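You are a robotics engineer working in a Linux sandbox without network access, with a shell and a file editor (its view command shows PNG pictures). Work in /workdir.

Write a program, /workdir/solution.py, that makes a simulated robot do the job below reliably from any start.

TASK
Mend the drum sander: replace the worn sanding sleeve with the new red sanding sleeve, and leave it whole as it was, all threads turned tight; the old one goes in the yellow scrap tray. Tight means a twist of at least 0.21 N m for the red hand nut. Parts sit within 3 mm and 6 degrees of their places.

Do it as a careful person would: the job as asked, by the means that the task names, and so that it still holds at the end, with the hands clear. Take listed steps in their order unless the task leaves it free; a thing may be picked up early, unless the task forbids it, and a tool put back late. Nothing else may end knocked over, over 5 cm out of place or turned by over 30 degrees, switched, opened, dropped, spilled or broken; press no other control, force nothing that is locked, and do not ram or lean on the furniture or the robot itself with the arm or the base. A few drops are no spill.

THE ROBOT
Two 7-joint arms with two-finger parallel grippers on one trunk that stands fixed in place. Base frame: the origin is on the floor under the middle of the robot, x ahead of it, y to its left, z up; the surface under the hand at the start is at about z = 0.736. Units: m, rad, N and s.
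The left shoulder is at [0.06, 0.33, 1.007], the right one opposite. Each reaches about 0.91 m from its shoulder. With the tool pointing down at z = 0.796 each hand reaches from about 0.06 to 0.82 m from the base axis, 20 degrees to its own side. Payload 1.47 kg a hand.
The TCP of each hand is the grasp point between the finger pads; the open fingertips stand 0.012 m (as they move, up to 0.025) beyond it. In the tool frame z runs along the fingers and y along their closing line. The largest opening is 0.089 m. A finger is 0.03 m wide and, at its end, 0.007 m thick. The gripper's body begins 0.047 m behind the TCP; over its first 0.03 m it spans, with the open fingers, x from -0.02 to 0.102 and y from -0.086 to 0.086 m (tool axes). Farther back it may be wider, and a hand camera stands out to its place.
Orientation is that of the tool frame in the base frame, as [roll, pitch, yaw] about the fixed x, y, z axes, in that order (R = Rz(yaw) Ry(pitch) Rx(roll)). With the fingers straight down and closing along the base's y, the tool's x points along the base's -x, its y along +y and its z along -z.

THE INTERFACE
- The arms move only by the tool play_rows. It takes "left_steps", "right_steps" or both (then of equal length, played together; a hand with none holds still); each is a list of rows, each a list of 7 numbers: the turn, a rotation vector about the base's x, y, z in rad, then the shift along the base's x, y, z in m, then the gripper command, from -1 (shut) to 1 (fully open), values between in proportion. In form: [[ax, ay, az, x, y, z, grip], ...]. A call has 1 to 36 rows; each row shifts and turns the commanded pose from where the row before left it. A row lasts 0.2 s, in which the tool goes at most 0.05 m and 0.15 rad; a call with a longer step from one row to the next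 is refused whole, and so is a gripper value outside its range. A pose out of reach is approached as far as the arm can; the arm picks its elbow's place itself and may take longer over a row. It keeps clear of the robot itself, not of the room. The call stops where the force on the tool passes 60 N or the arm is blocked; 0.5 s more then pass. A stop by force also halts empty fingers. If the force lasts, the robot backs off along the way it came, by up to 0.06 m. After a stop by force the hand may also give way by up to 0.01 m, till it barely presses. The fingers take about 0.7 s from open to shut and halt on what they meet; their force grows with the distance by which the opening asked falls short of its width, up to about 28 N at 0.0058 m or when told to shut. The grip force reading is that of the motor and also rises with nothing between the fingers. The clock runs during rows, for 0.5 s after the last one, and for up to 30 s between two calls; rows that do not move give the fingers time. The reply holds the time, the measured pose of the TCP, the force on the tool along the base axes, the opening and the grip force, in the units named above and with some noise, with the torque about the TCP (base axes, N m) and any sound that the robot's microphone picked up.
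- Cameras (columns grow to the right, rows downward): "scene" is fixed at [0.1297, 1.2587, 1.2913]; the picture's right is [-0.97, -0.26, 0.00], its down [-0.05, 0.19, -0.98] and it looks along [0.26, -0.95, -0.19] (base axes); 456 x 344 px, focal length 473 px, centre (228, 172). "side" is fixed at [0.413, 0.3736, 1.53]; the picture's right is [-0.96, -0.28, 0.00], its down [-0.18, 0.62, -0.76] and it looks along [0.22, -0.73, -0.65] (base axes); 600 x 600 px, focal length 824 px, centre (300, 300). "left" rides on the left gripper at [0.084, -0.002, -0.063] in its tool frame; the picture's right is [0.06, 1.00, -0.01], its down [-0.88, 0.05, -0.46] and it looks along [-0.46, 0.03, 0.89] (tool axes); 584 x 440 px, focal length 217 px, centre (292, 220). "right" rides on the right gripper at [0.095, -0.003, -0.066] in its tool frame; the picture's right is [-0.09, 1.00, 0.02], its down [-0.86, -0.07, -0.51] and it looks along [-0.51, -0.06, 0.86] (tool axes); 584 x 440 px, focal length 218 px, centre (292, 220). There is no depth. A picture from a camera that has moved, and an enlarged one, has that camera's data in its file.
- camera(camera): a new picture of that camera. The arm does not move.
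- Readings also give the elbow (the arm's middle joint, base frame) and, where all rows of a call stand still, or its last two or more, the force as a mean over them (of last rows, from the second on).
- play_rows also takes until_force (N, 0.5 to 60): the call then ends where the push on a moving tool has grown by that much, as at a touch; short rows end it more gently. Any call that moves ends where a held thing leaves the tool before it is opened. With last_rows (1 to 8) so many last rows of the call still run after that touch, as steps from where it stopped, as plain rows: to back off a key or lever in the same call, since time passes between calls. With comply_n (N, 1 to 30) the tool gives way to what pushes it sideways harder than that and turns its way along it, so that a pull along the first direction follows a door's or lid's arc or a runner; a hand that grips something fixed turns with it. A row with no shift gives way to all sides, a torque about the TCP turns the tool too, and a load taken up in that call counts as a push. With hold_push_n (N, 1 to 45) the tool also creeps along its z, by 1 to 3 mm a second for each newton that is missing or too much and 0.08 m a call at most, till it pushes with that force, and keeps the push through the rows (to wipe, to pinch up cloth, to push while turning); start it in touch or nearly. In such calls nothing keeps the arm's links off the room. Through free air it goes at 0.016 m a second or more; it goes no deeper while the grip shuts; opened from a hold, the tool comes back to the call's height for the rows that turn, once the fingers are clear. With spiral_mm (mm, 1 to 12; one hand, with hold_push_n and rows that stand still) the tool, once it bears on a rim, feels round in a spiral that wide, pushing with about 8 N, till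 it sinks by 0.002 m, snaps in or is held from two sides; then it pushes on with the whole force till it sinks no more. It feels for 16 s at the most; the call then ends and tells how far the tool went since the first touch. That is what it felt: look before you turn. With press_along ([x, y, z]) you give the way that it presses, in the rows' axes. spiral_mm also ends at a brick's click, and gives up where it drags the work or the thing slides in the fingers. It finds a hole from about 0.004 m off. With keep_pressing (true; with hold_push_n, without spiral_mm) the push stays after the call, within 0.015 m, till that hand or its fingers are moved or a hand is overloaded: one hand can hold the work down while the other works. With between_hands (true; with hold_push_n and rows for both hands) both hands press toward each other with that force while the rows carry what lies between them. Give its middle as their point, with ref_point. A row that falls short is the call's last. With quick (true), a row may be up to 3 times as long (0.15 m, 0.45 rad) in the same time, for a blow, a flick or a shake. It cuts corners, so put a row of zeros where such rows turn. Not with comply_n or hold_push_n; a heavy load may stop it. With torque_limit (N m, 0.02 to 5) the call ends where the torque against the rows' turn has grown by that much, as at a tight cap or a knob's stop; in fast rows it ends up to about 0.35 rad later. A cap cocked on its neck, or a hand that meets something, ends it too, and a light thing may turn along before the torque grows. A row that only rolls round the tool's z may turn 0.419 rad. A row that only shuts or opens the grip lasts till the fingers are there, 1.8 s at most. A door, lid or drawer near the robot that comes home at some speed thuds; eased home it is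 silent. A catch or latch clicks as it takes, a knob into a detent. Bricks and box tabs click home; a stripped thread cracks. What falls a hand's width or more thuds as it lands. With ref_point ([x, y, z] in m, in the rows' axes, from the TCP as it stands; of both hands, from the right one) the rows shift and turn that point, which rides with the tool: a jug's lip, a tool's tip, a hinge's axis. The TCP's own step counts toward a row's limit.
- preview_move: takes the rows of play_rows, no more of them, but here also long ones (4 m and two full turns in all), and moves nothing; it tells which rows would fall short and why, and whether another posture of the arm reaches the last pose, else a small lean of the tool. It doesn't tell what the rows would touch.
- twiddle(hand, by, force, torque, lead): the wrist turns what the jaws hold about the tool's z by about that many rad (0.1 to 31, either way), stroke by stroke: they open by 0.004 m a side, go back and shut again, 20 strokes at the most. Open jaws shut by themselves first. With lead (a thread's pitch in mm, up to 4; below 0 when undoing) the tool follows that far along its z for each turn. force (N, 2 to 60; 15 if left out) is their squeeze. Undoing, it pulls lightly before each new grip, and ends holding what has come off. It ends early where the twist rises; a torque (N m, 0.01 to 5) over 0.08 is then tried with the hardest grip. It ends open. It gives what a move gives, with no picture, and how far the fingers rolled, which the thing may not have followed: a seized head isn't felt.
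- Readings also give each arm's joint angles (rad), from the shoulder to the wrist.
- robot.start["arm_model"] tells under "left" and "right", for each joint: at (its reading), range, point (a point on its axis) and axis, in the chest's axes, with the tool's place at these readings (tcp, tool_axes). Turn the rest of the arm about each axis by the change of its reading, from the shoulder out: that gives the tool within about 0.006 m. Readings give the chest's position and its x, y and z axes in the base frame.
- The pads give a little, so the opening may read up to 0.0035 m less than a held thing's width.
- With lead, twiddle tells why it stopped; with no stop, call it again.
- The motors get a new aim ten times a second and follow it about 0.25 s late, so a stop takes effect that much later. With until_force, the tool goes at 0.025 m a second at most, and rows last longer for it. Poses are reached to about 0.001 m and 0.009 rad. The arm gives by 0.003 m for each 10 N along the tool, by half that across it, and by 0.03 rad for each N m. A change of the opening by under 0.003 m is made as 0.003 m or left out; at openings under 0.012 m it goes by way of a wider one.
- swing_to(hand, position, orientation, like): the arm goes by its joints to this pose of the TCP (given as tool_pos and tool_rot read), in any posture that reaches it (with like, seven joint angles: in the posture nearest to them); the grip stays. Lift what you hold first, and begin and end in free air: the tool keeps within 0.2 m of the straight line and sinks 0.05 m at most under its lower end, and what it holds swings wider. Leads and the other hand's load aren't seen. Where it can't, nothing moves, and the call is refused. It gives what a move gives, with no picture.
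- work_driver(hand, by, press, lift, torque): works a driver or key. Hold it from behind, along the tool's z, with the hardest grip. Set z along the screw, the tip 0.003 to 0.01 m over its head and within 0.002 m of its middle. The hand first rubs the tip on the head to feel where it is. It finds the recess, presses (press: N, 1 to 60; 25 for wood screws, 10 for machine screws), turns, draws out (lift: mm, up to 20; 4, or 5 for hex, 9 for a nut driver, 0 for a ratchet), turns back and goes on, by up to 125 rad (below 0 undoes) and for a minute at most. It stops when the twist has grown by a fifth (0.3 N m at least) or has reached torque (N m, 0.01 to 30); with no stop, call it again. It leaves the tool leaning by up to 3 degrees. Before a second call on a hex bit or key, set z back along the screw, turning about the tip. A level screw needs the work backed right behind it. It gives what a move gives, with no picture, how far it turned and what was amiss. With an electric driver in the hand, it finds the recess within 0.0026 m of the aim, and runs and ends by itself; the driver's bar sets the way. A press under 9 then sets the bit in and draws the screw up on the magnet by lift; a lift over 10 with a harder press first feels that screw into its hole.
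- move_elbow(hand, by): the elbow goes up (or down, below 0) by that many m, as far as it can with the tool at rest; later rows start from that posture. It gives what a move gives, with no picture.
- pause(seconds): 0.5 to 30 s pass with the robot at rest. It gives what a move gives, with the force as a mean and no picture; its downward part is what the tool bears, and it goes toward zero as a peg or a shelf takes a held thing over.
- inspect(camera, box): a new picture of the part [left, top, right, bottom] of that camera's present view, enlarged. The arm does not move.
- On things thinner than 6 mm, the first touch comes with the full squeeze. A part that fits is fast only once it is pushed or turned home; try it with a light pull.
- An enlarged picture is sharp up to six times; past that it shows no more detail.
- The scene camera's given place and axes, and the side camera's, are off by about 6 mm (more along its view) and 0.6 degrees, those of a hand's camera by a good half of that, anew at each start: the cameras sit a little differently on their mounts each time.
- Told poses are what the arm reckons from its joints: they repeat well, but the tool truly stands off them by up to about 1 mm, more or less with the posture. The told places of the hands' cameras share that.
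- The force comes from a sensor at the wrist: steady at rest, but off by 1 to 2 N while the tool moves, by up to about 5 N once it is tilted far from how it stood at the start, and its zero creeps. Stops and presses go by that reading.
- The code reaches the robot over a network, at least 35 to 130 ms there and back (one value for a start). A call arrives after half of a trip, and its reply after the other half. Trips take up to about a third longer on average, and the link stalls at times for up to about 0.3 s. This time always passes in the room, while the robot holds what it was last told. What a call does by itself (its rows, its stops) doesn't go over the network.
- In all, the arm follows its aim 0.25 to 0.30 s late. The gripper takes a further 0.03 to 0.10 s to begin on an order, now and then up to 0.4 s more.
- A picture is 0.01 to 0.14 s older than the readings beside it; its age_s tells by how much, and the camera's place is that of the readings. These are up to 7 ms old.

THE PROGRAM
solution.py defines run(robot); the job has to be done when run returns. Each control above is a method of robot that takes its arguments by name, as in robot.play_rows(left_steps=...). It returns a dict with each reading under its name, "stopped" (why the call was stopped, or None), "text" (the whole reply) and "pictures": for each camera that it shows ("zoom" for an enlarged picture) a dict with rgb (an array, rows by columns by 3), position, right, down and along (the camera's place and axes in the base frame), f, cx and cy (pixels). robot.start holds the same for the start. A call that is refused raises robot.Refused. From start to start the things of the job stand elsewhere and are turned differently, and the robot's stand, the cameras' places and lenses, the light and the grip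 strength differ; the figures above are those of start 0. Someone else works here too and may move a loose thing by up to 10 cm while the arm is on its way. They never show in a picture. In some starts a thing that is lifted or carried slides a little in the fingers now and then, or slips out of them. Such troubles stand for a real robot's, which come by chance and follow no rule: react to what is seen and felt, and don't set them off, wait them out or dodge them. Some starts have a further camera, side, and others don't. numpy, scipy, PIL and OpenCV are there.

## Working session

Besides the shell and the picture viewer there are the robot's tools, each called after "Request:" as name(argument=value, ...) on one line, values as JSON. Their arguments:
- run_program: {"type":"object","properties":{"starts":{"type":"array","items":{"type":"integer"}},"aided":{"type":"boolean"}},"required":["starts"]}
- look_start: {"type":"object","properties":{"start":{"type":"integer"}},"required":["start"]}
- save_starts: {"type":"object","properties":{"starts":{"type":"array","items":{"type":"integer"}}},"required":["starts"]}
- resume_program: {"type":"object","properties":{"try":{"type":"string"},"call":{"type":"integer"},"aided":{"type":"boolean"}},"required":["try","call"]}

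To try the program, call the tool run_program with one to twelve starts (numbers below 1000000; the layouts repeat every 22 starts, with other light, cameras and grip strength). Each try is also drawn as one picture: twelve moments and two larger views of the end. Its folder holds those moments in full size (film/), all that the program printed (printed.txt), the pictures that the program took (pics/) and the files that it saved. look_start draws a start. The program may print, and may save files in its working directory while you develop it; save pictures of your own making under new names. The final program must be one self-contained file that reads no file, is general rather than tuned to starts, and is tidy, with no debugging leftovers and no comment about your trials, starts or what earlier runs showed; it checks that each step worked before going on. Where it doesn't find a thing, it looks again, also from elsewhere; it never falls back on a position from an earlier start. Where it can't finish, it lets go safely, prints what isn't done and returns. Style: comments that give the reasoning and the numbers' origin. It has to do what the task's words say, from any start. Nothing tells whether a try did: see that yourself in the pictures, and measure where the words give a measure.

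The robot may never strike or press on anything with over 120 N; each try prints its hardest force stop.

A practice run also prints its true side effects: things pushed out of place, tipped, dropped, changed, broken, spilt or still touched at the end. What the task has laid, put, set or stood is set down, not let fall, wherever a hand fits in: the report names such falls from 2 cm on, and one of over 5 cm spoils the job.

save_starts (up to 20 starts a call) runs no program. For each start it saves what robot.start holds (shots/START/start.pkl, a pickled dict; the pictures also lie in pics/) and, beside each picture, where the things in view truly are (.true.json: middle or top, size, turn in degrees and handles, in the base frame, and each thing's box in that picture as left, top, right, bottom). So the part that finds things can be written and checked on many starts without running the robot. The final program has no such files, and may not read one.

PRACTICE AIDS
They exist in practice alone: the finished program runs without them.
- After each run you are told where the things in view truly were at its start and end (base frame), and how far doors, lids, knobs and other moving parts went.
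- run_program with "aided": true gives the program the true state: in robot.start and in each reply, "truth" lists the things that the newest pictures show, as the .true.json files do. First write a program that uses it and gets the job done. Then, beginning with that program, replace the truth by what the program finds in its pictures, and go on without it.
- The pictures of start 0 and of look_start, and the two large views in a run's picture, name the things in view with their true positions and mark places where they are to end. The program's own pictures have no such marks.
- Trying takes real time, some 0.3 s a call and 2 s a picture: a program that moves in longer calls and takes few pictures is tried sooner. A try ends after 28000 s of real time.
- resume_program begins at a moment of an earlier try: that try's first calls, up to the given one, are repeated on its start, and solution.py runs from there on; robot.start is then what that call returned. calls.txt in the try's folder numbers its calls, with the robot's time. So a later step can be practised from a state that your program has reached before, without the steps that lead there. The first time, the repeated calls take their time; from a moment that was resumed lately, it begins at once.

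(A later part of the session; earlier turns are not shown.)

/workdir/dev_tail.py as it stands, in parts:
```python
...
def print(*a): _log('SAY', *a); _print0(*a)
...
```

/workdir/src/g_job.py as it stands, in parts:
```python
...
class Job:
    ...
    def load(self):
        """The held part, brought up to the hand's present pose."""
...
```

```bash
cd /workdir && cat dev_tail.py build.sh lg.sh ed.py rec.py; ls runs | tail -30
```

```text
# ======== development logging (not part of the final program)
import pickle as _pk, time as _tm, traceback as _tb, sys as _sys
np.set_printoptions(precision=1, suppress=True, linewidth=220)
_LOG = []; _REC = dict(views=[], fits=[]); _ST = dict(truth=None, n=0, t=0)
_NAMES = {'hand nut': 'red hand nut', 'washer': 'thick washer', 'brush wheel': 'small brush wheel', 'spacer': 'brass spacer', 'flange': 'steel flange', 'worn sleeve': 'worn sanding sleeve', 'new sleeve': 'red sanding sleeve', 'drum': 'rubber drum'}
def _log(*a): _LOG.append(' '.join(str(x) for x in a))
def _where():
    f = _sys._getframe(2); n = []
    while f:
        if f.f_globals is globals() and f.f_code.co_name[0] not in '_<' and f.f_code.co_name not in ('run', 'mend', 'play'): n.append(f.f_code.co_name)
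        f = f.f_back
    return '>'.join(n[::-1][-4:])
class _Proxy:
    def __init__(s, r): s._r = r; s.start = r.start; s.Refused = r.Refused
    def __getattr__(s, name):
        def _call(**k):
            r = getattr(s._r, name)(**k); _ST['n'] += 1
            if r.get('truth') and r.get('pictures'): _ST['truth'] = r['truth']
            o = ' '.join('%s=%s' % (a[:9], b) for a, b in k.items() if not a.endswith('steps') and a not in ('press_along', 'camera', 'box', 'hand', 'position', 'orientation', 'like'))
            if 'like' in k: o = 'dq %.2f' % abs(np.array(k['like']) - r['right_joint angles']).max()
            ex = [l[:130] for l in r['text'].split('\n') if l and not l.startswith(('left', 'right_', 'chest', 'time', 'right joints', 'truth', 'picture'))]
            if name == 'preview_move':
                if 'fall short' in r['text']: _log('  #%d preview' % _ST['n'], _where(), r['text'][:200].replace('\n', ' '))
            elif 'right_tool_pos' in r:
                R = Rotation.from_euler('xyz', r['right_tool_rot']).as_matrix(); _ST['t'] = r['time']
                _log('  #%d t%.0f' % (_ST['n'], r['time']), _where(), o, 'p', np.array(r['right_tool_pos']) * 1000, 'h%.0f l%.0f' % (heading_of(R) / DEG, np.arccos(min(1, -R[2, 2])) / DEG), 'F', np.array(r['right_contact_force']), 'Mz %.3f' % r['right_moment'][2], 'w%.1f g%.0f' % (r['right_gripper_width'] * 1000, r['right_grasp_force']), 'q', np.array(r['right_joint angles'])[[2, 4, 5, 6]], 'ey%.2f' % r['right_elbow'][1], *ex)
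            return r
        return _call
_view0 = Camera._view
def _view(self, picture):
    v = _view0(self, picture); v.truth = _ST['truth']; v.idx = len(_REC['views'])
    _REC['views'].append(dict(pic={**picture, 'rgb': cv2.imencode('.png', picture['rgb'])[1]}, tool=tuple(v.tool), w=v.opening, truth=v.truth, n=_ST['n'], where=_where())); return v
Camera._view = _view
_fit0 = fit
def fit(part, views, *a, **k):
    q, m = _fit0(part, views, *a, **k); e = ''; T = [t for v in views for t in (v.truth or []) if t['name'] == _NAMES.get(part.name) and 'centre' in t]
    t = min(T, key=lambda t: length(q.middle - t['centre'])) if T else None
    if t: e = 'ERR %s true tilt %s size %s' % ((q.middle - t['centre']) * 1000, t.get('tilt'), t['size'])
    _log('FIT', _where(), part.name, 'v%d' % views[-1].idx, 'm%.2f' % m, q.middle * 1000, 'tilt', q.axis[:2] / DEG, 's%.3f' % q.scale, e)
    _REC['fits'].append(dict(name=part.name, views=[v.idx for v in views], pose=tuple(q.pose), scale=q.scale, m=m, where=_where(), truth=t)); return q, m
_best0 = Job.go_to_best; _rate0 = Planner.rate; _touch0 = Job.touch
def _rate(self, *a):
    r = _rate0(self, *a); _ST['merits'] = r[0]; return r
def _best(self, tools, *a, **k):
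    t = _best0(self, tools, *a, **k); _log('MERIT %.0f of %.0f' % (1000 * _ST['merits'][[x is t for x in tools].index(True)], 1000 * _ST['merits'].max())); return t
def _touch(self, h):
    e = _touch0(self, h); _log('TOUCHERR %.1f' % (e * 1000)); return e
Job.go_to_best = _best; Planner.rate = _rate; Job.touch = _touch
_run0 = run; _init0 = Job.__init__; _print0 = print
def print(*a): _log('SAY', *a); _print0(*a)
def _init(self, robot): _ST['job'] = self; _init0(self, robot)
Job.__init__ = _init
def run(robot):
    t0 = _tm.time(); c0 = _tm.process_time()
    try: _run0(_Proxy(robot))
    except Exception as e: _log(_tb.format_exc()); print('EXC', repr(e)[:200])
    finally:
        j = _ST['job']; _REC.update(error=j.camera.error, white=j.camera.white, scale=j.spindle.scale, tray=j.tray, parts={n: tuple(p.pose) for n, p in j.parts.items() if p.pose})
        if j.bench: _REC.update(heights=j.bench.heights, bare=j.bench.bare, table=j.bench.table)
        _log('END calls', _ST['n'], 'pics', len(_REC['views']), 'sim', _ST['t'], 'real %.0f cpu %.0f' % (_tm.time() - t0, _tm.process_time() - c0), 'cam', j.camera.place * 1000, j.camera.error * 1000)
        open('log.txt', 'w').write('\n'.join(_LOG) + '\n'); _pk.dump(_REC, open('rec.pkl', 'wb'))
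#!/bin/bash
cd /workdir; if [ "$1" = final ]; then cat src/*.py > solution.py; else cat src/*.py dev_tail.py $1 > solution.py; fi; python3 -c "import solution" && wc -l solution.py
#!/bin/bash
# lg.sh run from to
sed -n "/#$2 /,/#$3 /p" runs/$1/log.txt | sed -E 's/ q \[.*ey-?[0-9.]+//; s/\(right hand\)//; s/; the commanded.*//; s/the force on the tool changed by as much as was asked/TOUCH/; s/ size.*//; s/[a-z_]+>([a-z_]+>[a-z_]+ )/\1/; s/  +/ /g' | cut -c1-${4:-170}
def sub(f,old,new,n=1):
    p='/workdir/src/'+f if not f.startswith('/') else f; s=open(p).read(); assert s.count(old)>=1,('missing',old[:60]); assert n==0 or s.count(old)==n,('count',s.count(old),old[:60]); open(p,'w').write(s.replace(old,new))
def span(f,a,b,new):
    p='/workdir/src/'+f if not f.startswith('/') else f; s=open(p).read(); i=s.index(a); j=s.index(b,i) if b else len(s); open(p,'w').write(s[:i]+new+s[j:])
import json,glob,pickle,time,sys
exec(''.join(open(f).read() for f in sorted(glob.glob('/workdir/src/*.py'))))
np.set_printoptions(precision=2,suppress=True,linewidth=200)
class Rec:
    def __init__(s,run): s.d=pickle.load(open(f'/workdir/runs/{run}/rec.pkl','rb')); s.fits=s.d['fits']; s.run=run; s.start=int(run.split('start')[1])
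    def view(s,i):
        d=s.d['views'][i]; v=View({**d['pic'],'rgb':cv2.imdecode(d['pic']['rgb'],1)},Pose(*d['tool']),d['w']); v.calibrate(s.d['error']); v.white=s.d['white']; v.truth=d['truth']; return v
    def part(s,f):
        n=f['name']; return Part(n,DRUM if n=='drum' else SPINDLE if n=='spindle' else HANDLING[n].rings,HANDLING[n].colour if n in HANDLING else None,f['scale'],Pose(*f['pose']))
def runs(pat): return [Rec(f.split('/')[-2]) for f in sorted(glob.glob(f'/workdir/runs/{pat}/rec.pkl'))]
def draw(v,parts=(),others=(),k=1,txt=''):
    im=cv2.resize(v.rgb[...,::-1],None,fx=k,fy=k,interpolation=cv2.INTER_AREA if k<1 else cv2.INTER_CUBIC); im=(255*(im/255)**.6).astype(np.uint8)
    for p in parts:
        for u in v.project(v.outline(p,others,2.5)[1]): cv2.circle(im,tuple(int(x*16) for x in (u+.5)*k-.5),12,(0,255,0),-1,cv2.LINE_AA,4)
    cv2.putText(im,txt,(3,12),0,.4,(0,255,255)); return im
def mont(ims,cols):
    ims=ims+[0*ims[0]]*(-len(ims)%cols); cv2.imwrite('/workdir/pics/mont.png',np.vstack([np.hstack(ims[i:i+cols]) for i in range(0,len(ims),cols)]))
if __name__=='__main__':  # rec.py cols scale run:view ...
    ims=[]
    for a in sys.argv[3:]:
        r,vs=a.split(':'); r=Rec(r)
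        for i in vs.split(','):
            i=int(i)%len(r.d['views']); ims.append(draw(r.view(i),[r.part(f) for f in r.fits if i in f['views']],k=float(sys.argv[2]),txt=f"{r.run} v{i} {r.d['views'][i]['where'][-40:]}"))
    mont(ims,int(sys.argv[1]))
009_start0
010_start1
010_start11
010_start13
010_start16
010_start21
010_start26
010_start35
010_start38
010_start39
010_start5
010_start7
010_start8
011_start0
011_start1
011_start13
011_start8
012_start0
013_start1
013_start10
013_start11
013_start12
013_start2
013_start3
013_start4
013_start5
013_start6
013_start7
013_start8
013_start9
```

```bash
cd /workdir && for s in 6 8 10 11; do echo == $s; head -4 runs/013_start$s/log.txt | cut -c1-330; done; for s in 4 5 7; do echo == $s; grep -v "camera\b" runs/013_start$s/log.txt | sed -n 1,16p | cut -c1-260; done
```

```text
== 6
  #1 t3 survey>go  p [ 356.1 -162.8 1097.3] h-180 l0 F [0.1 0.2 0.1] Mz 0.000 w88.7 g0 q [ 0.   0.   1.5 -2.6] ey-0.37
  #2 t4 survey>set_fingers  p [ 356.1 -162.9 1097.3] h-180 l0 F [0.1 0.3 0.1] Mz 0.020 w0.0 g19 q [ 0.   0.   1.5 -2.6] ey-0.37
  #3 t8 survey>look_along>swing dq 3.22 p [ 378.  -168.5 1096.5] h150 l6 F [-0.4  0.1  0.2] Mz 0.010 w0.0 g19 q [-0.  -0.1  1.4 -2.1] ey-0.37 the right forearm leant on something, up to 69 N hardest press of base, trunk or arm so far: 68 N stops so far: 1 stopped (right hand): the arm was blocked (forearm on something outside); 
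Traceback (most recent call last):
== 8
  #1 t3 survey>go  p [ 392.2 -245.6 1114.6] h-180 l0 F [-0.1 -0.1  0.1] Mz 0.000 w88.8 g0 q [-0.2 -0.1  1.5 -2.8] ey-0.38
  #2 t4 survey>set_fingers  p [ 392.2 -245.6 1114.6] h-180 l0 F [-0.1 -0.1  0. ] Mz 0.010 w0.0 g19 q [-0.2 -0.1  1.5 -2.8] ey-0.38
  #3 t7 survey>look_along>swing dq 3.05 p [ 420.5 -233.6 1106.6] h135 l8 F [-0.5 -0.7 -0.2] Mz 0.000 w0.0 g19 q [-0.2 -0.2  1.4 -1.9] ey-0.38 the right forearm leant on something, up to 55 N hardest press of base, trunk or arm so far: 55 N stops so far: 1 stopped (right hand): the arm was blocked (forearm on something outside); 
Traceback (most recent call last):
== 10
  #1 t3 survey>go  p [ 393.2 -243.5 1093.9] h180 l0 F [ 0.   0.  -0.1] Mz 0.000 w88.8 g0 q [-0.2 -0.1  1.5 -2.8] ey-0.38
  #2 t4 survey>set_fingers  p [ 393.3 -243.6 1094. ] h180 l0 F [-0.1  0.1  0. ] Mz 0.000 w0.0 g22 q [-0.2 -0.1  1.5 -2.8] ey-0.38
  #3 t7 survey>look_along>swing dq 3.16 p [ 414.9 -229.8 1089. ] h141 l7 F [-0.1  0.  -0.3] Mz 0.000 w0.0 g22 q [-0.2 -0.2  1.4 -2. ] ey-0.38 the right forearm leant on something, up to 54 N hardest press of base, trunk or arm so far: 45 N stops so far: 1 stopped (right hand): the arm was blocked (forearm on something outside); 
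Traceback (most recent call last):
== 11
  #1 t3 survey>go  p [ 423.4 -325.8 1182. ] h180 l0 F [-0.1  0.   0. ] Mz 0.000 w88.9 g0 q [0.8 0.4 1.8 2.7] ey-0.19
  #2 t5 survey>set_fingers  p [ 423.4 -325.8 1182.1] h180 l0 F [-0.2 -0.1  0.3] Mz 0.010 w0.0 g22 q [0.8 0.4 1.8 2.7] ey-0.19
  #3 t8 survey>look_along>swing dq 0.87 p [ 459.8 -252.3 1176.2] h-66 l24 F [0.2 0.3 0.1] Mz -0.020 w0.0 g22 q [-0.1 -0.4  1.3  1.6] ey-0.38 the right forearm leant on something, up to 59 N stops so far: 1 stopped (right hand): the arm was blocked; the commanded pose is now the measured one
Traceback (most recent call last):
== 4
  #1 t3 survey>go  p [ 486.1 -439.2 1091.2] h-180 l0 F [-0.2 -0.2  0.1] Mz 0.010 w88.9 g0 q [0.8 0.1 1.5 2.8] ey-0.30
  #2 t5 survey>set_fingers  p [ 486.1 -439.3 1091.2] h-180 l0 F [-0.2 -0.1  0.1] Mz 0.010 w0.0 g23 q [0.8 0.1 1.5 2.8] ey-0.30
  #3 t8 survey>look_along>swing dq 0.04 p [ 458.7  -78.4 1092.1] h-0 l33 F [-0.1 -0.4 -0.4] Mz 0.060 w0.0 g22 q [-0.6 -0.8  1.   1.2] ey-0.42
  #5 t10 survey>look_along>swing dq 0.07 p [ 539.   -78.5 1091.9] h-0 l33 F [ 0.1 -0.5 -0.7] Mz 0.040 w0.0 g22 q [-0.6 -0.6  0.9  0.9] ey-0.35
  #7 t11 survey>look_along>swing dq 0.05 p [ 619.4  -78.3 1092.3] h-0 l33 F [ 0.3 -0.5 -0.1] Mz 0.060 w0.0 g22 q [-0.7 -0.3  0.8  0.6] ey-0.28
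  #9 t12 survey>look_along>swing dq 0.07 p [ 618.6  102.  1092.1] h-0 l33 F [-0.3 -0.4 -0.1] Mz 0.050 w0.0 g22 q [-0.5 -0.2  1.   0.8] ey-0.17
  #11 t14 survey>look_along>swing dq 0.03 p [ 538.2  101.5 1092.7] h-0 l33 F [-0.1 -0.6  0.2] Mz 0.060 w0.0 g22 q [-0.7 -0.3  1.   0.9] ey-0.20
  #13 t15 survey>look_along>swing dq 0.06 p [ 458.8  101.6 1092.2] h-0 l33 F [-0.5 -0.1 -0.6] Mz 0.040 w0.0 g22 q [-0.6 -0.5  1.   1.1] ey-0.25
  #15 t18 survey>look_along>swing dq 0.19 p [ 484.4 -197.9 1092.2] h0 l30 F [-0.4  0.  -0.1] Mz 0.020 w0.0 g22 q [-0.4 -0.6  0.9  0.7] ey-0.43 the right forearm leant on something, up to 38 N stops so far: 1 stopped (right hand): the arm was blocked; the comma
Traceback (most recent call last):
  File "solution.py", line 1587, in run
    try: _run0(_Proxy(robot))
         ~~~~~^^^^^^^^^^^^^^^
  File "solution.py", line 1530, in run
    Job(robot).mend()
    ~~~~~~~~~~~~~~~^^
== 5
  #1 t3 survey>go  p [ 396.3 -239.1 1096.3] h-180 l0 F [0.1 0.  0.1] Mz 0.000 w88.8 g0 q [-0.4 -0.2  1.5 -2.7] ey-0.41
  #2 t5 survey>set_fingers  p [ 396.3 -239.1 1096.3] h-180 l0 F [0.1 0.1 0.1] Mz 0.000 w0.0 g22 q [-0.4 -0.2  1.5 -2.7] ey-0.41
  #3 t10 survey>look_along>swing dq 0.04 p [ 459.7  -83.4 1096.2] h0 l33 F [ 0.  -0.4  0.3] Mz 0.040 w0.0 g22 q [-0.6 -0.8  1.   1.1] ey-0.42
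  #5 t12 survey>look_along>swing dq 0.06 p [ 539.9  -83.2 1096.2] h0 l33 F [0.4 0.  0.2] Mz 0.010 w0.0 g22 q [-0.6 -0.6  0.9  0.9] ey-0.35
  #7 t13 survey>look_along>swing dq 0.07 p [ 620.   -83.3 1095.9] h-0 l33 F [-0.1  0.1  0.5] Mz 0.010 w0.0 g22 q [-0.7 -0.3  0.8  0.6] ey-0.28
  #9 t15 survey>look_along>swing dq 0.01 p [ 619.8   97.  1095.6] h-0 l33 F [-0.1 -0.1  0.3] Mz 0.020 w0.0 g22 q [-0.6 -0.1  1.   0.7] ey-0.17
  #11 t17 survey>look_along>swing dq 0.01 p [ 539.8   95.9 1096.5] h-0 l33 F [-0.1 -0.2  0.5] Mz 0.020 w0.0 g22 q [-0.7 -0.3  1.   0.9] ey-0.21
  #13 t19 survey>look_along>swing dq 0.07 p [ 460.    96.3 1095.9] h-0 l33 F [ 0.1 -0.1  0.2] Mz 0.020 w0.0 g22 q [-0.6 -0.5  1.   1.1] ey-0.26
  #15 t21 survey>look_along>swing dq 0.25 p [ 491.  -186.9 1095.2] h0 l30 F [0.5 0.1 0.2] Mz 0.010 w0.0 g22 q [-0.4 -0.5  0.9  0.7] ey-0.41 the right forearm leant on something, up to 43 N stops so far: 1 stopped (right hand): the arm was blocked; the commande
Traceback (most recent call last):
  File "solution.py", line 1587, in run
    try: _run0(_Proxy(robot))
         ~~~~~^^^^^^^^^^^^^^^
  File "solution.py", line 1530, in run
    Job(robot).mend()
    ~~~~~~~~~~~~~~~^^
== 7
  #1 t3 survey>go  p [ 335.3 -202.3 1189.5] h180 l0 F [0.  0.  0.1] Mz -0.010 w88.7 g0 q [-0.4 -0.2  1.8 -2.4] ey-0.45
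  #2 t5 survey>set_fingers  p [ 335.2 -202.3 1189.6] h180 l0 F [0. 0. 0.] Mz 0.000 w0.0 g22 q [-0.4 -0.2  1.8 -2.4] ey-0.45
  #3 t10 survey>look_along>swing dq 0.03 p [ 458.1  -74.7 1096.9] h-0 l33 F [-0.2 -0.1  0.4] Mz 0.010 w0.0 g23 q [-0.6 -0.8  1.1  1.1] ey-0.42
  #5 t11 survey>look_along>swing dq 0.06 p [ 538.9  -74.7 1097.1] h0 l33 F [-0.2  0.1  0.6] Mz -0.010 w0.0 g22 q [-0.6 -0.6  0.9  0.9] ey-0.35
  #7 t12 survey>look_along>swing dq 0.07 p [ 618.3  -75.1 1097.5] h-0 l33 F [-0.2  0.   0.3] Mz -0.010 w0.0 g23 q [-0.7 -0.3  0.8  0.6] ey-0.28
  #9 t15 survey>look_along>swing dq 0.00 p [ 618.3  104.4 1097.2] h-0 l33 F [-0.5  0.   0.5] Mz 0.000 w0.0 g22 q [-0.6 -0.1  1.   0.7] ey-0.17
  #11 t16 survey>look_along>swing dq 0.01 p [ 537.9  104.3 1096.9] h-0 l33 F [-0.1  0.2  0.3] Mz 0.000 w0.0 g23 q [-0.7 -0.3  1.   0.9] ey-0.20
  #13 t18 survey>look_along>swing dq 0.08 p [ 458.9  104.6 1096.9] h-0 l33 F [-0.2 -0.1  0.4] Mz 0.000 w0.0 g23 q [-0.6 -0.5  1.   1.1] ey-0.25
  #15 t21 survey>look_along>swing dq 0.11 p [ 474.7 -224.  1098. ] h0 l31 F [-0.2  0.   0.4] Mz 0.000 w0.0 g22 q [-0.4 -0.6  0.9  0.7] ey-0.44 the right forearm leant on something, up to 66 N stops so far: 1 stopped (right hand): the arm was blocked; the comma
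Traceback (most recent call last):
  File "solution.py", line 1587, in run
    try: _run0(_Proxy(robot))
         ~~~~~^^^^^^^^^^^^^^^
  File "solution.py", line 1530, in run
    Job(robot).mend()
    ~~~~~~~~~~~~~~~^^
```

```bash
cd /workdir && ls runs/013_start4 runs/013_start4/film; head -c 1500 runs/013_start4/calls.txt; cat m2.py; grep -n "swing" runs/013_start1/log.txt | cut -c1-200 | head -60
```

```text
runs/013_start4:
calls.txt
film
film.png
log.txt
pics
printed.txt
rec.pkl
solution.py

runs/013_start4/film:
00_0s.png
01_0s.png
02_8s.png
03_8s.png
04_8s.png
05_8s.png
06_14s.png
07_14s.png
08_14s.png
09_14s.png
10_18s.png
11_18s.png
1 3.0 s play_rows
2 4.7 s play_rows
3 8.3 s swing_to
4 8.4 s camera
5 9.5 s swing_to
6 9.6 s camera
7 10.8 s swing_to
8 10.9 s camera
9 12.4 s swing_to
10 12.4 s camera
11 13.8 s swing_to
12 13.8 s camera
13 15.0 s swing_to
14 15.1 s camera
15 17.6 s swing_to
import sys
from PIL import Image,ImageDraw
cols=int(sys.argv[1]); fs=sys.argv[2:]
ims=[]
for f in fs:
    im=Image.open(f).convert('RGB'); ImageDraw.Draw(im).text((5,5),'/'.join(f.split('/')[-3:]),fill=(255,255,0)); ims.append(im)
w=max(i.size[0] for i in ims);h=max(i.size[1] for i in ims)
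M=Image.new('RGB',(w*cols,h*((len(ims)+cols-1)//cols)))
for k,im in enumerate(ims): M.paste(im,((k%cols)*w,(k//cols)*h))
M.save('pics/mont.png')
3:  #3 t10 survey>look_along>swing dq 0.03 p [ 463.5  -77.7 1094.2] h-0 l33 F [0.8 0.  0.3] Mz 0.000 w0.0 g19 q [-0.6 -0.8  1.   1.1] ey-0.42
4:  #5 t11 survey>look_along>swing dq 0.05 p [ 543.5  -77.1 1094.3] h-0 l33 F [1.2 0.6 0.4] Mz -0.050 w0.0 g19 q [-0.6 -0.6  0.9  0.9] ey-0.34
5:  #7 t12 survey>look_along>swing dq 0.08 p [ 623.7  -77.  1094.8] h-0 l33 F [1.  0.1 0.5] Mz -0.010 w0.0 g19 q [-0.7 -0.2  0.8  0.6] ey-0.27
6:  #9 t15 survey>look_along>swing dq 0.06 p [ 623.6  101.8 1093.8] h-0 l33 F [ 1.6 -0.1  0.7] Mz 0.000 w0.0 g19 q [-0.5 -0.1  1.   0.8] ey-0.17
7:  #11 t17 survey>look_along>swing dq 0.01 p [ 542.9  102.5 1094.7] h0 l33 F [1.8 0.4 0.4] Mz -0.030 w0.0 g19 q [-0.6 -0.2  1.   0.9] ey-0.20
8:  #13 t18 survey>look_along>swing dq 0.07 p [ 463.3  102.4 1095. ] h0 l33 F [ 0.8 -0.1 -0.1] Mz 0.000 w0.0 g19 q [-0.6 -0.5  1.   1.1] ey-0.25
9:  #15 t20 survey>look_along>swing dq 0.03 p [ 462.9 -258.1 1094.7] h-0 l33 F [1.2 0.2 0.6] Mz -0.030 w0.0 g19 q [-0.4 -0.6  0.9  0.7] ey-0.46
10:  #17 t21 survey>look_along>swing dq 0.04 p [ 543.8 -257.4 1094.5] h0 l33 F [ 1.3  0.2 -0.1] Mz -0.020 w0.0 g19 q [-0.5 -0.5  0.7  0.5] ey-0.40
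11:  #19 t23 survey>look_along>swing dq 0.03 p [ 623.5 -257.7 1094.7] h-0 l33 F [ 1.1 -0.1  0. ] Mz 0.000 w0.0 g19 q [-0.5 -0.2  0.7  0.3] ey-0.34
12:  #21 t25 survey>look_along>swing dq 0.26 p [ 509.3 -134.7 1101.4] h-40 l15 F [ 0.6 -0.2 -0.2] Mz -0.020 w0.0 g19 q [-0.2 -0.3  1.4  1.3] ey-0.31
13:  #23 t26 survey>look_along>swing dq 0.06 p [ 513.8 -141.4 1098.6] h-85 l10 F [ 0.4  0.4 -0.1] Mz 0.020 w0.0 g19 q [-0.3  0.2  1.4  1.8] ey-0.31
14:  #25 t30 survey>look_along>swing dq 0.11 p [ 521.   -37.3 1102. ] h25 l65 F [1.6 1.2 0.4] Mz -0.050 w0.0 g19 q [-0.3  1.2 -0.5 -1.1] ey-0.33
15:  #27 t33 survey>look_along>swing dq 0.13 p [ 479.8    4.9 1101.4] h55 l15 F [0.5 0.6 0. ] Mz -0.010 w0.0 g19 q [-0.3  0.1  1.2 -0.3] ey-0.30
16:  #29 t35 survey>look_along>swing dq 0.09 p [ 514.6  -38.1 1098.5] h100 l10 F [ 0.6 -0.4  0.5] Mz -0.020 w0.0 g19 q [-0.4 -0.   1.6 -1.2] ey-0.23
17:  #31 t44 survey>look_along>swing dq 0.00 p [ 463.6 -457.1 1094.1] h0 l33 F [1.2 0.6 0.2] Mz -0.050 w0.0 g19 q [-0.3 -0.   0.8 -0.3] ey-0.34
18:  #33 t46 survey>look_along>swing dq 0.01 p [ 543.9 -456.9 1094.4] h0 l33 F [1.4 0.1 0.7] Mz -0.010 w0.0 g19 q [-0.3  0.1  0.7 -0.3] ey-0.35
19:  #35 t48 survey>look_along>swing dq 0.08 p [ 622.3 -457.6 1094.8] h-0 l33 F [1.  0.1 0.3] Mz -0.010 w0.0 g19 q [-0.4  0.2  0.7 -0.4] ey-0.35
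23:  #38 t70 measure_sander>go_to_best>travel>swing dq 0.05 p [ 714.  -244.6  959.1] h137 l0 F [0.3 0.3 0.3] Mz 0.000 w88.9 g0 q [ 0.1 -0.   1.4 -2.3] ey-0.30
27:  #42 t75 measure_sander>go_to_best>travel>swing dq 0.04 p [ 713.8 -244.5  973.2] h8 l0 F [-0.3 -0.3  0.1] Mz 0.010 w88.9 g0 q [-0.   0.   1.4 -0. ] ey-0.30
31:  #46 t81 measure_sander>go_to_best>travel>swing dq 0.04 p [ 714.  -245.2  972.8] h-123 l0 F [0.2 0.3 0. ] Mz 0.000 w88.9 g0 q [-0.   0.   1.4  2.3] ey-0.30
86:  #99 t191 carry_over>go_to_best>travel>swing dq 0.18 p [ 530.2 -199.6 1095. ] h16 l0 F [0.3 0.2 0. ] Mz -0.010 w39.5 g28 q [ 0.2 -0.   1.5  0. ] ey-0.32
96:  #108 t210 approach_part>go_to_best>travel>swing dq 0.01 p [ 713.9 -245.4  975.5] h7 l0 F [-0.1  0.5  0.2] Mz -0.010 w47.6 g0 q [ 0.  -0.   1.4  0. ] ey-0.30
111:  #121 t230 carry_over>go_to_best>travel>swing dq 0.01 p [ 565.9 -511.2 1175.1] h-20 l0 F [ 0.   0.3 -0.3] Mz 0.000 w33.3 g28 q [-0.  -0.   1.8  0. ] ey-0.38
121:  #130 t250 approach_part>go_to_best>travel>swing dq 0.01 p [ 714.2 -244.   966.2] h8 l0 F [-0.5  1.2 -0.5] Mz 0.000 w48.3 g0 q [ 0.  -0.   1.4  0. ] ey-0.30
136:  #144 t272 carry_over>go_to_best>travel>swing dq 0.08 p [ 469.4 -542.5 1175.1] h-27 l0 F [ 0.   0.6 -1.4] Mz 0.000 w35.3 g28 q [-0.1  0.   1.7 -0. ] ey-0.36
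145:  #152 t292 approach_part>go_to_best>travel>swing dq 0.01 p [ 633.9 -256.   954.3] h7 l0 F [ 0.1  0.  -0.4] Mz 0.000 w40.3 g0 q [ 0.  -0.   1.2  0. ] ey-0.31
160:  #166 t316 carry_over>go_to_best>travel>swing dq 0.08 p [ 428.8  -19.7 1015.2] h55 l0 F [ 0.2  0.  -0.9] Mz -0.010 w26.2 g28 q [ 0.1 -0.   1.2 -0.3] ey-0.29
170:  #175 t335 approach_part>go_to_best>travel>swing dq 0.01 p [ 712.7 -245.2  974.8] h7 l39 F [0.9 0.8 0.2] Mz -0.070 w71.7 g0 q [ 0.  -0.   0.2  0. ] ey-0.31
179:  #183 t354 carry_over>go_to_best>travel>swing dq 0.02 p [ 383.6   20.6 1174.8] h47 l39 F [ 0.7  1.5 -1.7] Mz -0.070 w56.7 g29 q [ 0.   0.   0.8 -0. ] ey-0.39
189:  #192 t373 approach_part>go_to_best>travel>swing dq 0.06 p [ 707.9 -246.9  984. ] h7 l49 F [1.5 0.1 0. ] Mz 0.000 w68.9 g0 q [-0.   0.1 -0.1 -0.1] ey-0.31
201:  #203 t399 carry_over>go_to_best>travel>swing dq 0.02 p [ 559.  -398.6 1014.6] h-8 l49 F [1.3 0.3 0. ] Mz -0.050 w54.2 g6 q [ 0.   0.  -0.1 -0. ] ey-0.33
212:  #213 t418 approach_part>go_to_best>travel>swing dq 0.15 p [ 645.3 -155.3  935.5] h16 l49 F [0.6 0.6 0.9] Mz -0.040 w68.9 g0 q [ 0.1  0.1 -0.3 -0.1] ey-0.30
222:  #222 t435 carry_over>go_to_best>travel>swing dq 0.01 p [ 708.1 -245.2 1015. ] h7 l49 F [1.4 0.8 0.5] Mz -0.070 w54.9 g6 q [-0.  0.  0. -0.] ey-0.32
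236:  #234 t461 approach_part>go_to_best>travel>swing dq 0.06 p [437.9  77.7 935.4] h47 l39 F [ 0.4  1.2 -0.1] Mz -0.060 w72.4 g0 q [ 0.1 -0.  -0.   0. ] ey-0.28
251:  #247 t483 carry_over>go_to_best>travel>swing dq 0.01 p [ 712.5 -247.3 1015.3] h7 l39 F [ 0.7  0.8 -1.4] Mz -0.070 w56.3 g28 q [ 0.   0.   0.3 -0. ] ey-0.32
265:  #260 t506 approach_part>go_to_best>travel>swing dq 0.12 p [430.3 -20.2 974.9] h55 l0 F [-0.1  0.2  0. ] Mz -0.010 w40.9 g0 q [ 0.1 -0.   1.1 -0.3] ey-0.29
275:  #269 t524 carry_over>go_to_best>travel>swing dq 0.01 p [ 715.1 -245.1  975.8] h7 l0 F [-0.6  0.3 -0.5] Mz 0.000 w26.2 g28 q [ 0.   0.   1.4 -0. ] ey-0.30
293:  #286 t555 approach_part>go_to_best>travel>swing dq 0.01 p [ 538.6 -580.4  860.5] h-28 l0 F [-0.7 -0.1 -0.4] Mz -0.010 w49.7 g0 q [-0.   0.   0.9 -0. ] ey-0.40
304:  #296 t572 carry_over>go_to_best>travel>swing dq 0.01 p [ 704.6 -245.  1014.6] h7 l0 F [-0.4  0.4 -0.8] Mz 0.000 w35.3 g28 q [ 0.  -0.   1.5  0. ] ey-0.30
321:  #312 t595 approach_part>go_to_best>travel>swing dq 0.01 p [ 641.  -541.   935.2] h-20 l0 F [-0.9  0.6  0.1] Mz -0.010 w47.3 g0 q [-0.   0.   1.2 -0. ] ey-0.40
340:  #329 t620 carry_over>go_to_best>travel>swing dq 0.01 p [ 716.5 -243.3  975.9] h7 l0 F [-1.  -0.3 -0.2] Mz 0.000 w33.3 g28 q [ 0.  -0.   1.4  0. ] ey-0.30
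357:  #345 t639 approach_part>go_to_best>travel>swing dq 0.08 p [ 530.5 -199.9  855.5] h15 l0 F [-0.5 -0.4  0.1] Mz 0.000 w57.0 g0 q [ 0.1 -0.   0.8  0. ] ey-0.30
370:  #357 t660 carry_over>go_to_best>travel>swing dq 0.03 p [ 714.5 -244.7  974.8] h7 l0 F [-1.   0.2 -0.4] Mz -0.010 w39.5 g27 q [-0.   0.   1.4 -0. ] ey-0.30
```

```bash
cd /workdir && ls runs/013_start6/film runs/013_start11/film; python3 m2.py 2 runs/013_start4/film/11_18s.png runs/013_start6/film/11_*.png runs/013_start11/film/11_*.png runs/013_start7/film/11_*.png; cat runs/013_start6/printed.txt | head; sed -n 3p runs/013_start6/log.txt
```

```text
runs/013_start11/film:
00_0s.png
01_0s.png
02_0s.png
03_8s.png
04_8s.png
05_8s.png
06_8s.png
07_8s.png
08_8s.png
09_8s.png
10_8s.png
11_8s.png

runs/013_start6/film:
00_0s.png
01_0s.png
02_0s.png
03_8s.png
04_8s.png
05_8s.png
06_8s.png
07_8s.png
08_8s.png
09_8s.png
10_8s.png
11_8s.png
EXC Trouble('stopped (right hand): the arm was blocked (forearm on something outside); the commanded pose is now the measured one')
  #3 t8 survey>look_along>swing dq 3.22 p [ 378.  -168.5 1096.5] h150 l6 F [-0.4  0.1  0.2] Mz 0.010 w0.0 g19 q [-0.  -0.1  1.4 -2.1] ey-0.37 the right forearm leant on something, up to 69 N hardest press of base, trunk or arm so far: 68 N stops so far: 1 stopped (right hand): the arm was blocked (forearm on something outside); the commanded pose is now the measured one
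```

View /workdir/pics/mont.png

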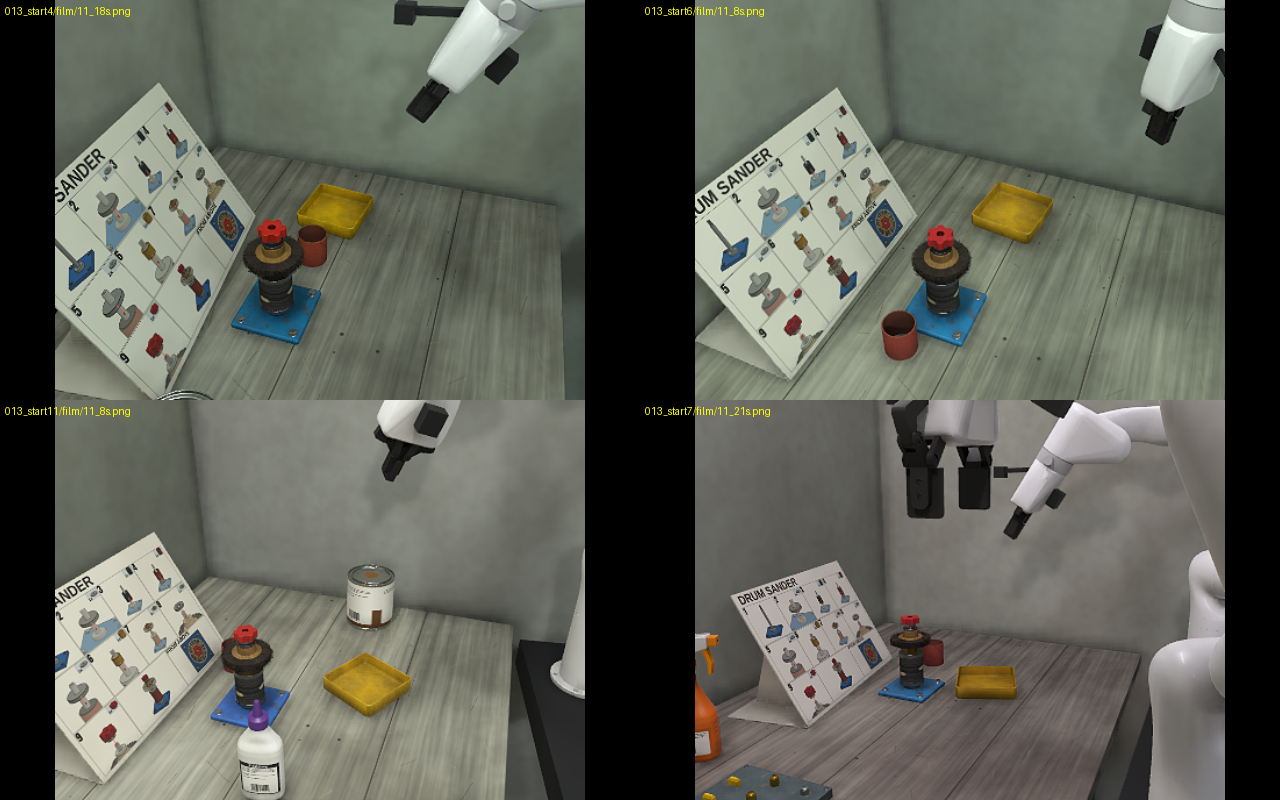

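```bash
cd /workdir && cat summ.py; ls shots/6 shots/6/pics; python3 - <<'E'
import json,pickle,glob,numpy as np
np.set_printoptions(precision=3,suppress=True,linewidth=200)
for s in range(22):
    d=pickle.load(open(f'shots/{s}/start.pkl','rb'))
    T={}
    for f in glob.glob(f'shots/{s}/pics/*.true.json'):
        j=json.load(open(f))
        for t in (j if isinstance(j,list) else j.get('things',j)): T[t['name']]=t
    if s==0: print({k:{a:b for a,b in v.items() if a!='box'} for k,v in T.items() if 'sander' in k or 'table' in k or 'leaf' in k or 'plate' in k})
    k=[n for n in T if 'nut' in n][0]
    L=[n for n in T if 'leaf' in n]
    print(s,T[k]['centre'],[ (T[n].get('centre'),T[n].get('turn')) for n in L],np.array(d['right_joint angles']),d['right_elbow'],d['right_tool_pos'])
E
```

```text
import json,glob,pickle,sys
def truth(i):
    T={}
    for f in glob.glob(f'shots/{i}/pics/*.true.json'):
        for t in json.load(open(f))['things']:
            k=(t['name'],tuple(t.get('centre',t.get('top'))))
            T[k]=t
    return list(T.values())
if __name__=='__main__':
  for i in range(int(sys.argv[1]),int(sys.argv[2])):
    s=pickle.load(open(f'shots/{i}/start.pkl','rb'))
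    print('==',i,list(s['pictures']),s['left_tool_pos'],s['right_tool_pos'])
    for t in sorted(truth(i),key=lambda t:(t.get('centre',t.get('top'))[2])):
        print('   ',t['name'],t.get('centre',t.get('top')),t['size'],t['yaw'],t.get('tilt'),t.get('foot_top_z'))
shots/6:
pics
start.pkl

shots/6/pics:
000_left.json
000_left.png
000_left.true.json
000_right.json
000_right.png
000_right.true.json
000_scene.json
000_scene.png
000_scene.true.json
000_side.json
000_side.png
000_side.true.json
{}
0 [0.677, -0.186, 0.907] [] [ 1.133 -0.834 -0.38   1.958 -0.3    1.965 -2.389] [-0.0011, -0.505, 1.2397] [0.2807, -0.2733, 1.1926]
1 [0.714, -0.244, 0.908] [] [ 1.166 -0.738 -0.422  1.958 -0.293  1.866 -2.386] [0.016, -0.487, 1.2559] [0.3089, -0.2409, 1.179]
2 [0.689, -0.252, 0.899] [] [-1.093 -0.304  0.511  1.789  0.148  1.618  2.55 ] [0.063, -0.2789, 1.3002] [0.4126, -0.5013, 1.147]
3 [0.707, -0.283, 0.907] [] [-1.03  -0.304  0.517  1.794  0.148  1.613  2.616] [0.0598, -0.279, 1.2999] [0.4236, -0.478, 1.1445]
4 [0.672, -0.08, 0.906] [] [-1.114 -0.187  0.775  1.824  0.133  1.454  2.779] [0.0849, -0.298, 1.3023] [0.4861, -0.4393, 1.0913]
5 [0.675, -0.066, 0.903] [] [ 0.799 -0.483 -0.401  2.086 -0.183  1.506 -2.69 ] [0.0099, -0.4111, 1.2891] [0.3963, -0.2391, 1.0962]
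6 [0.646, -0.023, 0.914] [] [ 0.496 -0.461  0.014  2.108  0.005  1.496 -2.634] [-0.0141, -0.3689, 1.2931] [0.3561, -0.1629, 1.0972]
7 [0.664, -0.08, 0.897] [] [ 1.171 -0.576 -0.44   1.845 -0.243  1.82  -2.407] [0.034, -0.4488, 1.279] [0.3352, -0.2024, 1.1896]
8 [0.668, 0.009, 0.897] [] [ 0.475 -0.45  -0.169  2.042 -0.073  1.545 -2.815] [-0.008, -0.3751, 1.2929] [0.3922, -0.2458, 1.1146]
9 [0.686, -0.038, 0.904] [] [ 1.052 -0.593 -0.386  1.969 -0.213  1.726 -2.449] [0.0162, -0.4473, 1.277] [0.3359, -0.2015, 1.1589]
10 [0.682, -0.101, 0.897] [] [ 0.471 -0.456 -0.166  2.107 -0.073  1.485 -2.813] [-0.0101, -0.3751, 1.2932] [0.3933, -0.2436, 1.094]
11 [0.686, -0.129, 0.905] [] [-1.279 -0.592  0.813  1.71   0.433  1.838  2.705] [0.0581, -0.191, 1.2701] [0.4234, -0.3258, 1.1821]
12 [0.667, -0.118, 0.909] [] [ 0.632 -0.686 -0.168  2.059 -0.108  1.759 -2.66 ] [-0.0522, -0.4229, 1.2669] [0.3049, -0.2461, 1.1596]
13 [0.676, -0.189, 0.897] [] [-1.094 -0.822  0.497  1.918  0.387  1.955  2.552] [-0.0021, -0.156, 1.2401] [0.3197, -0.3345, 1.1883]
14 [0.696, -0.214, 0.89] [] [ 1.147 -0.794 -0.41   2.023 -0.307  1.854 -2.382] [0.007, -0.4991, 1.247] [0.3021, -0.2501, 1.1679]
15 [0.663, -0.1, 0.901] [] [-1.199 -0.3    0.827  1.716  0.22   1.634  2.761] [0.0769, -0.2671, 1.297] [0.4664, -0.4047, 1.1467]
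16 [0.657, -0.172, 0.902] [] [ 0.869 -0.724 -0.466  2.091 -0.304  1.712 -2.676] [-0.0249, -0.467, 1.2579] [0.3472, -0.3061, 1.1323]
17 [0.645, -0.027, 0.905] [] [ 0.475 -0.396  0.042  1.913  0.017  1.627 -2.627] [0.0011, -0.3579, 1.298] [0.3606, -0.1531, 1.1462]
18 [0.671, -0.109, 0.916] [] [ 0.956 -0.614 -0.333  2.014 -0.192  1.712 -2.489] [0.0, -0.4451, 1.275] [0.3302, -0.2105, 1.1518]
19 [0.673, -0.138, 0.903] [] [ 0.859 -0.7   -0.278  1.965 -0.19   1.85  -2.552] [-0.027, -0.4529, 1.2641] [0.3004, -0.2513, 1.1856]
20 [0.692, -0.29, 0.901] [] [-0.934 -0.62   0.515  2.019  0.293  1.672  2.67 ] [0.002, -0.2079, 1.2719] [0.3764, -0.3733, 1.1342]
21 [0.692, -0.178, 0.892] [] [-0.942 -0.654  0.532  2.176  0.314  1.55   2.63 ] [-0.0021, -0.1989, 1.2671] [0.3758, -0.3838, 1.0864]
```

```bash
cd /workdir && python3 m2.py 3 shots/6/pics/000_scene.png shots/11/pics/000_scene.png shots/8/pics/000_scene.png shots/10/pics/000_scene.png shots/4/pics/000_scene.png shots/13/pics/000_scene.png
```

```text
(no output)
```

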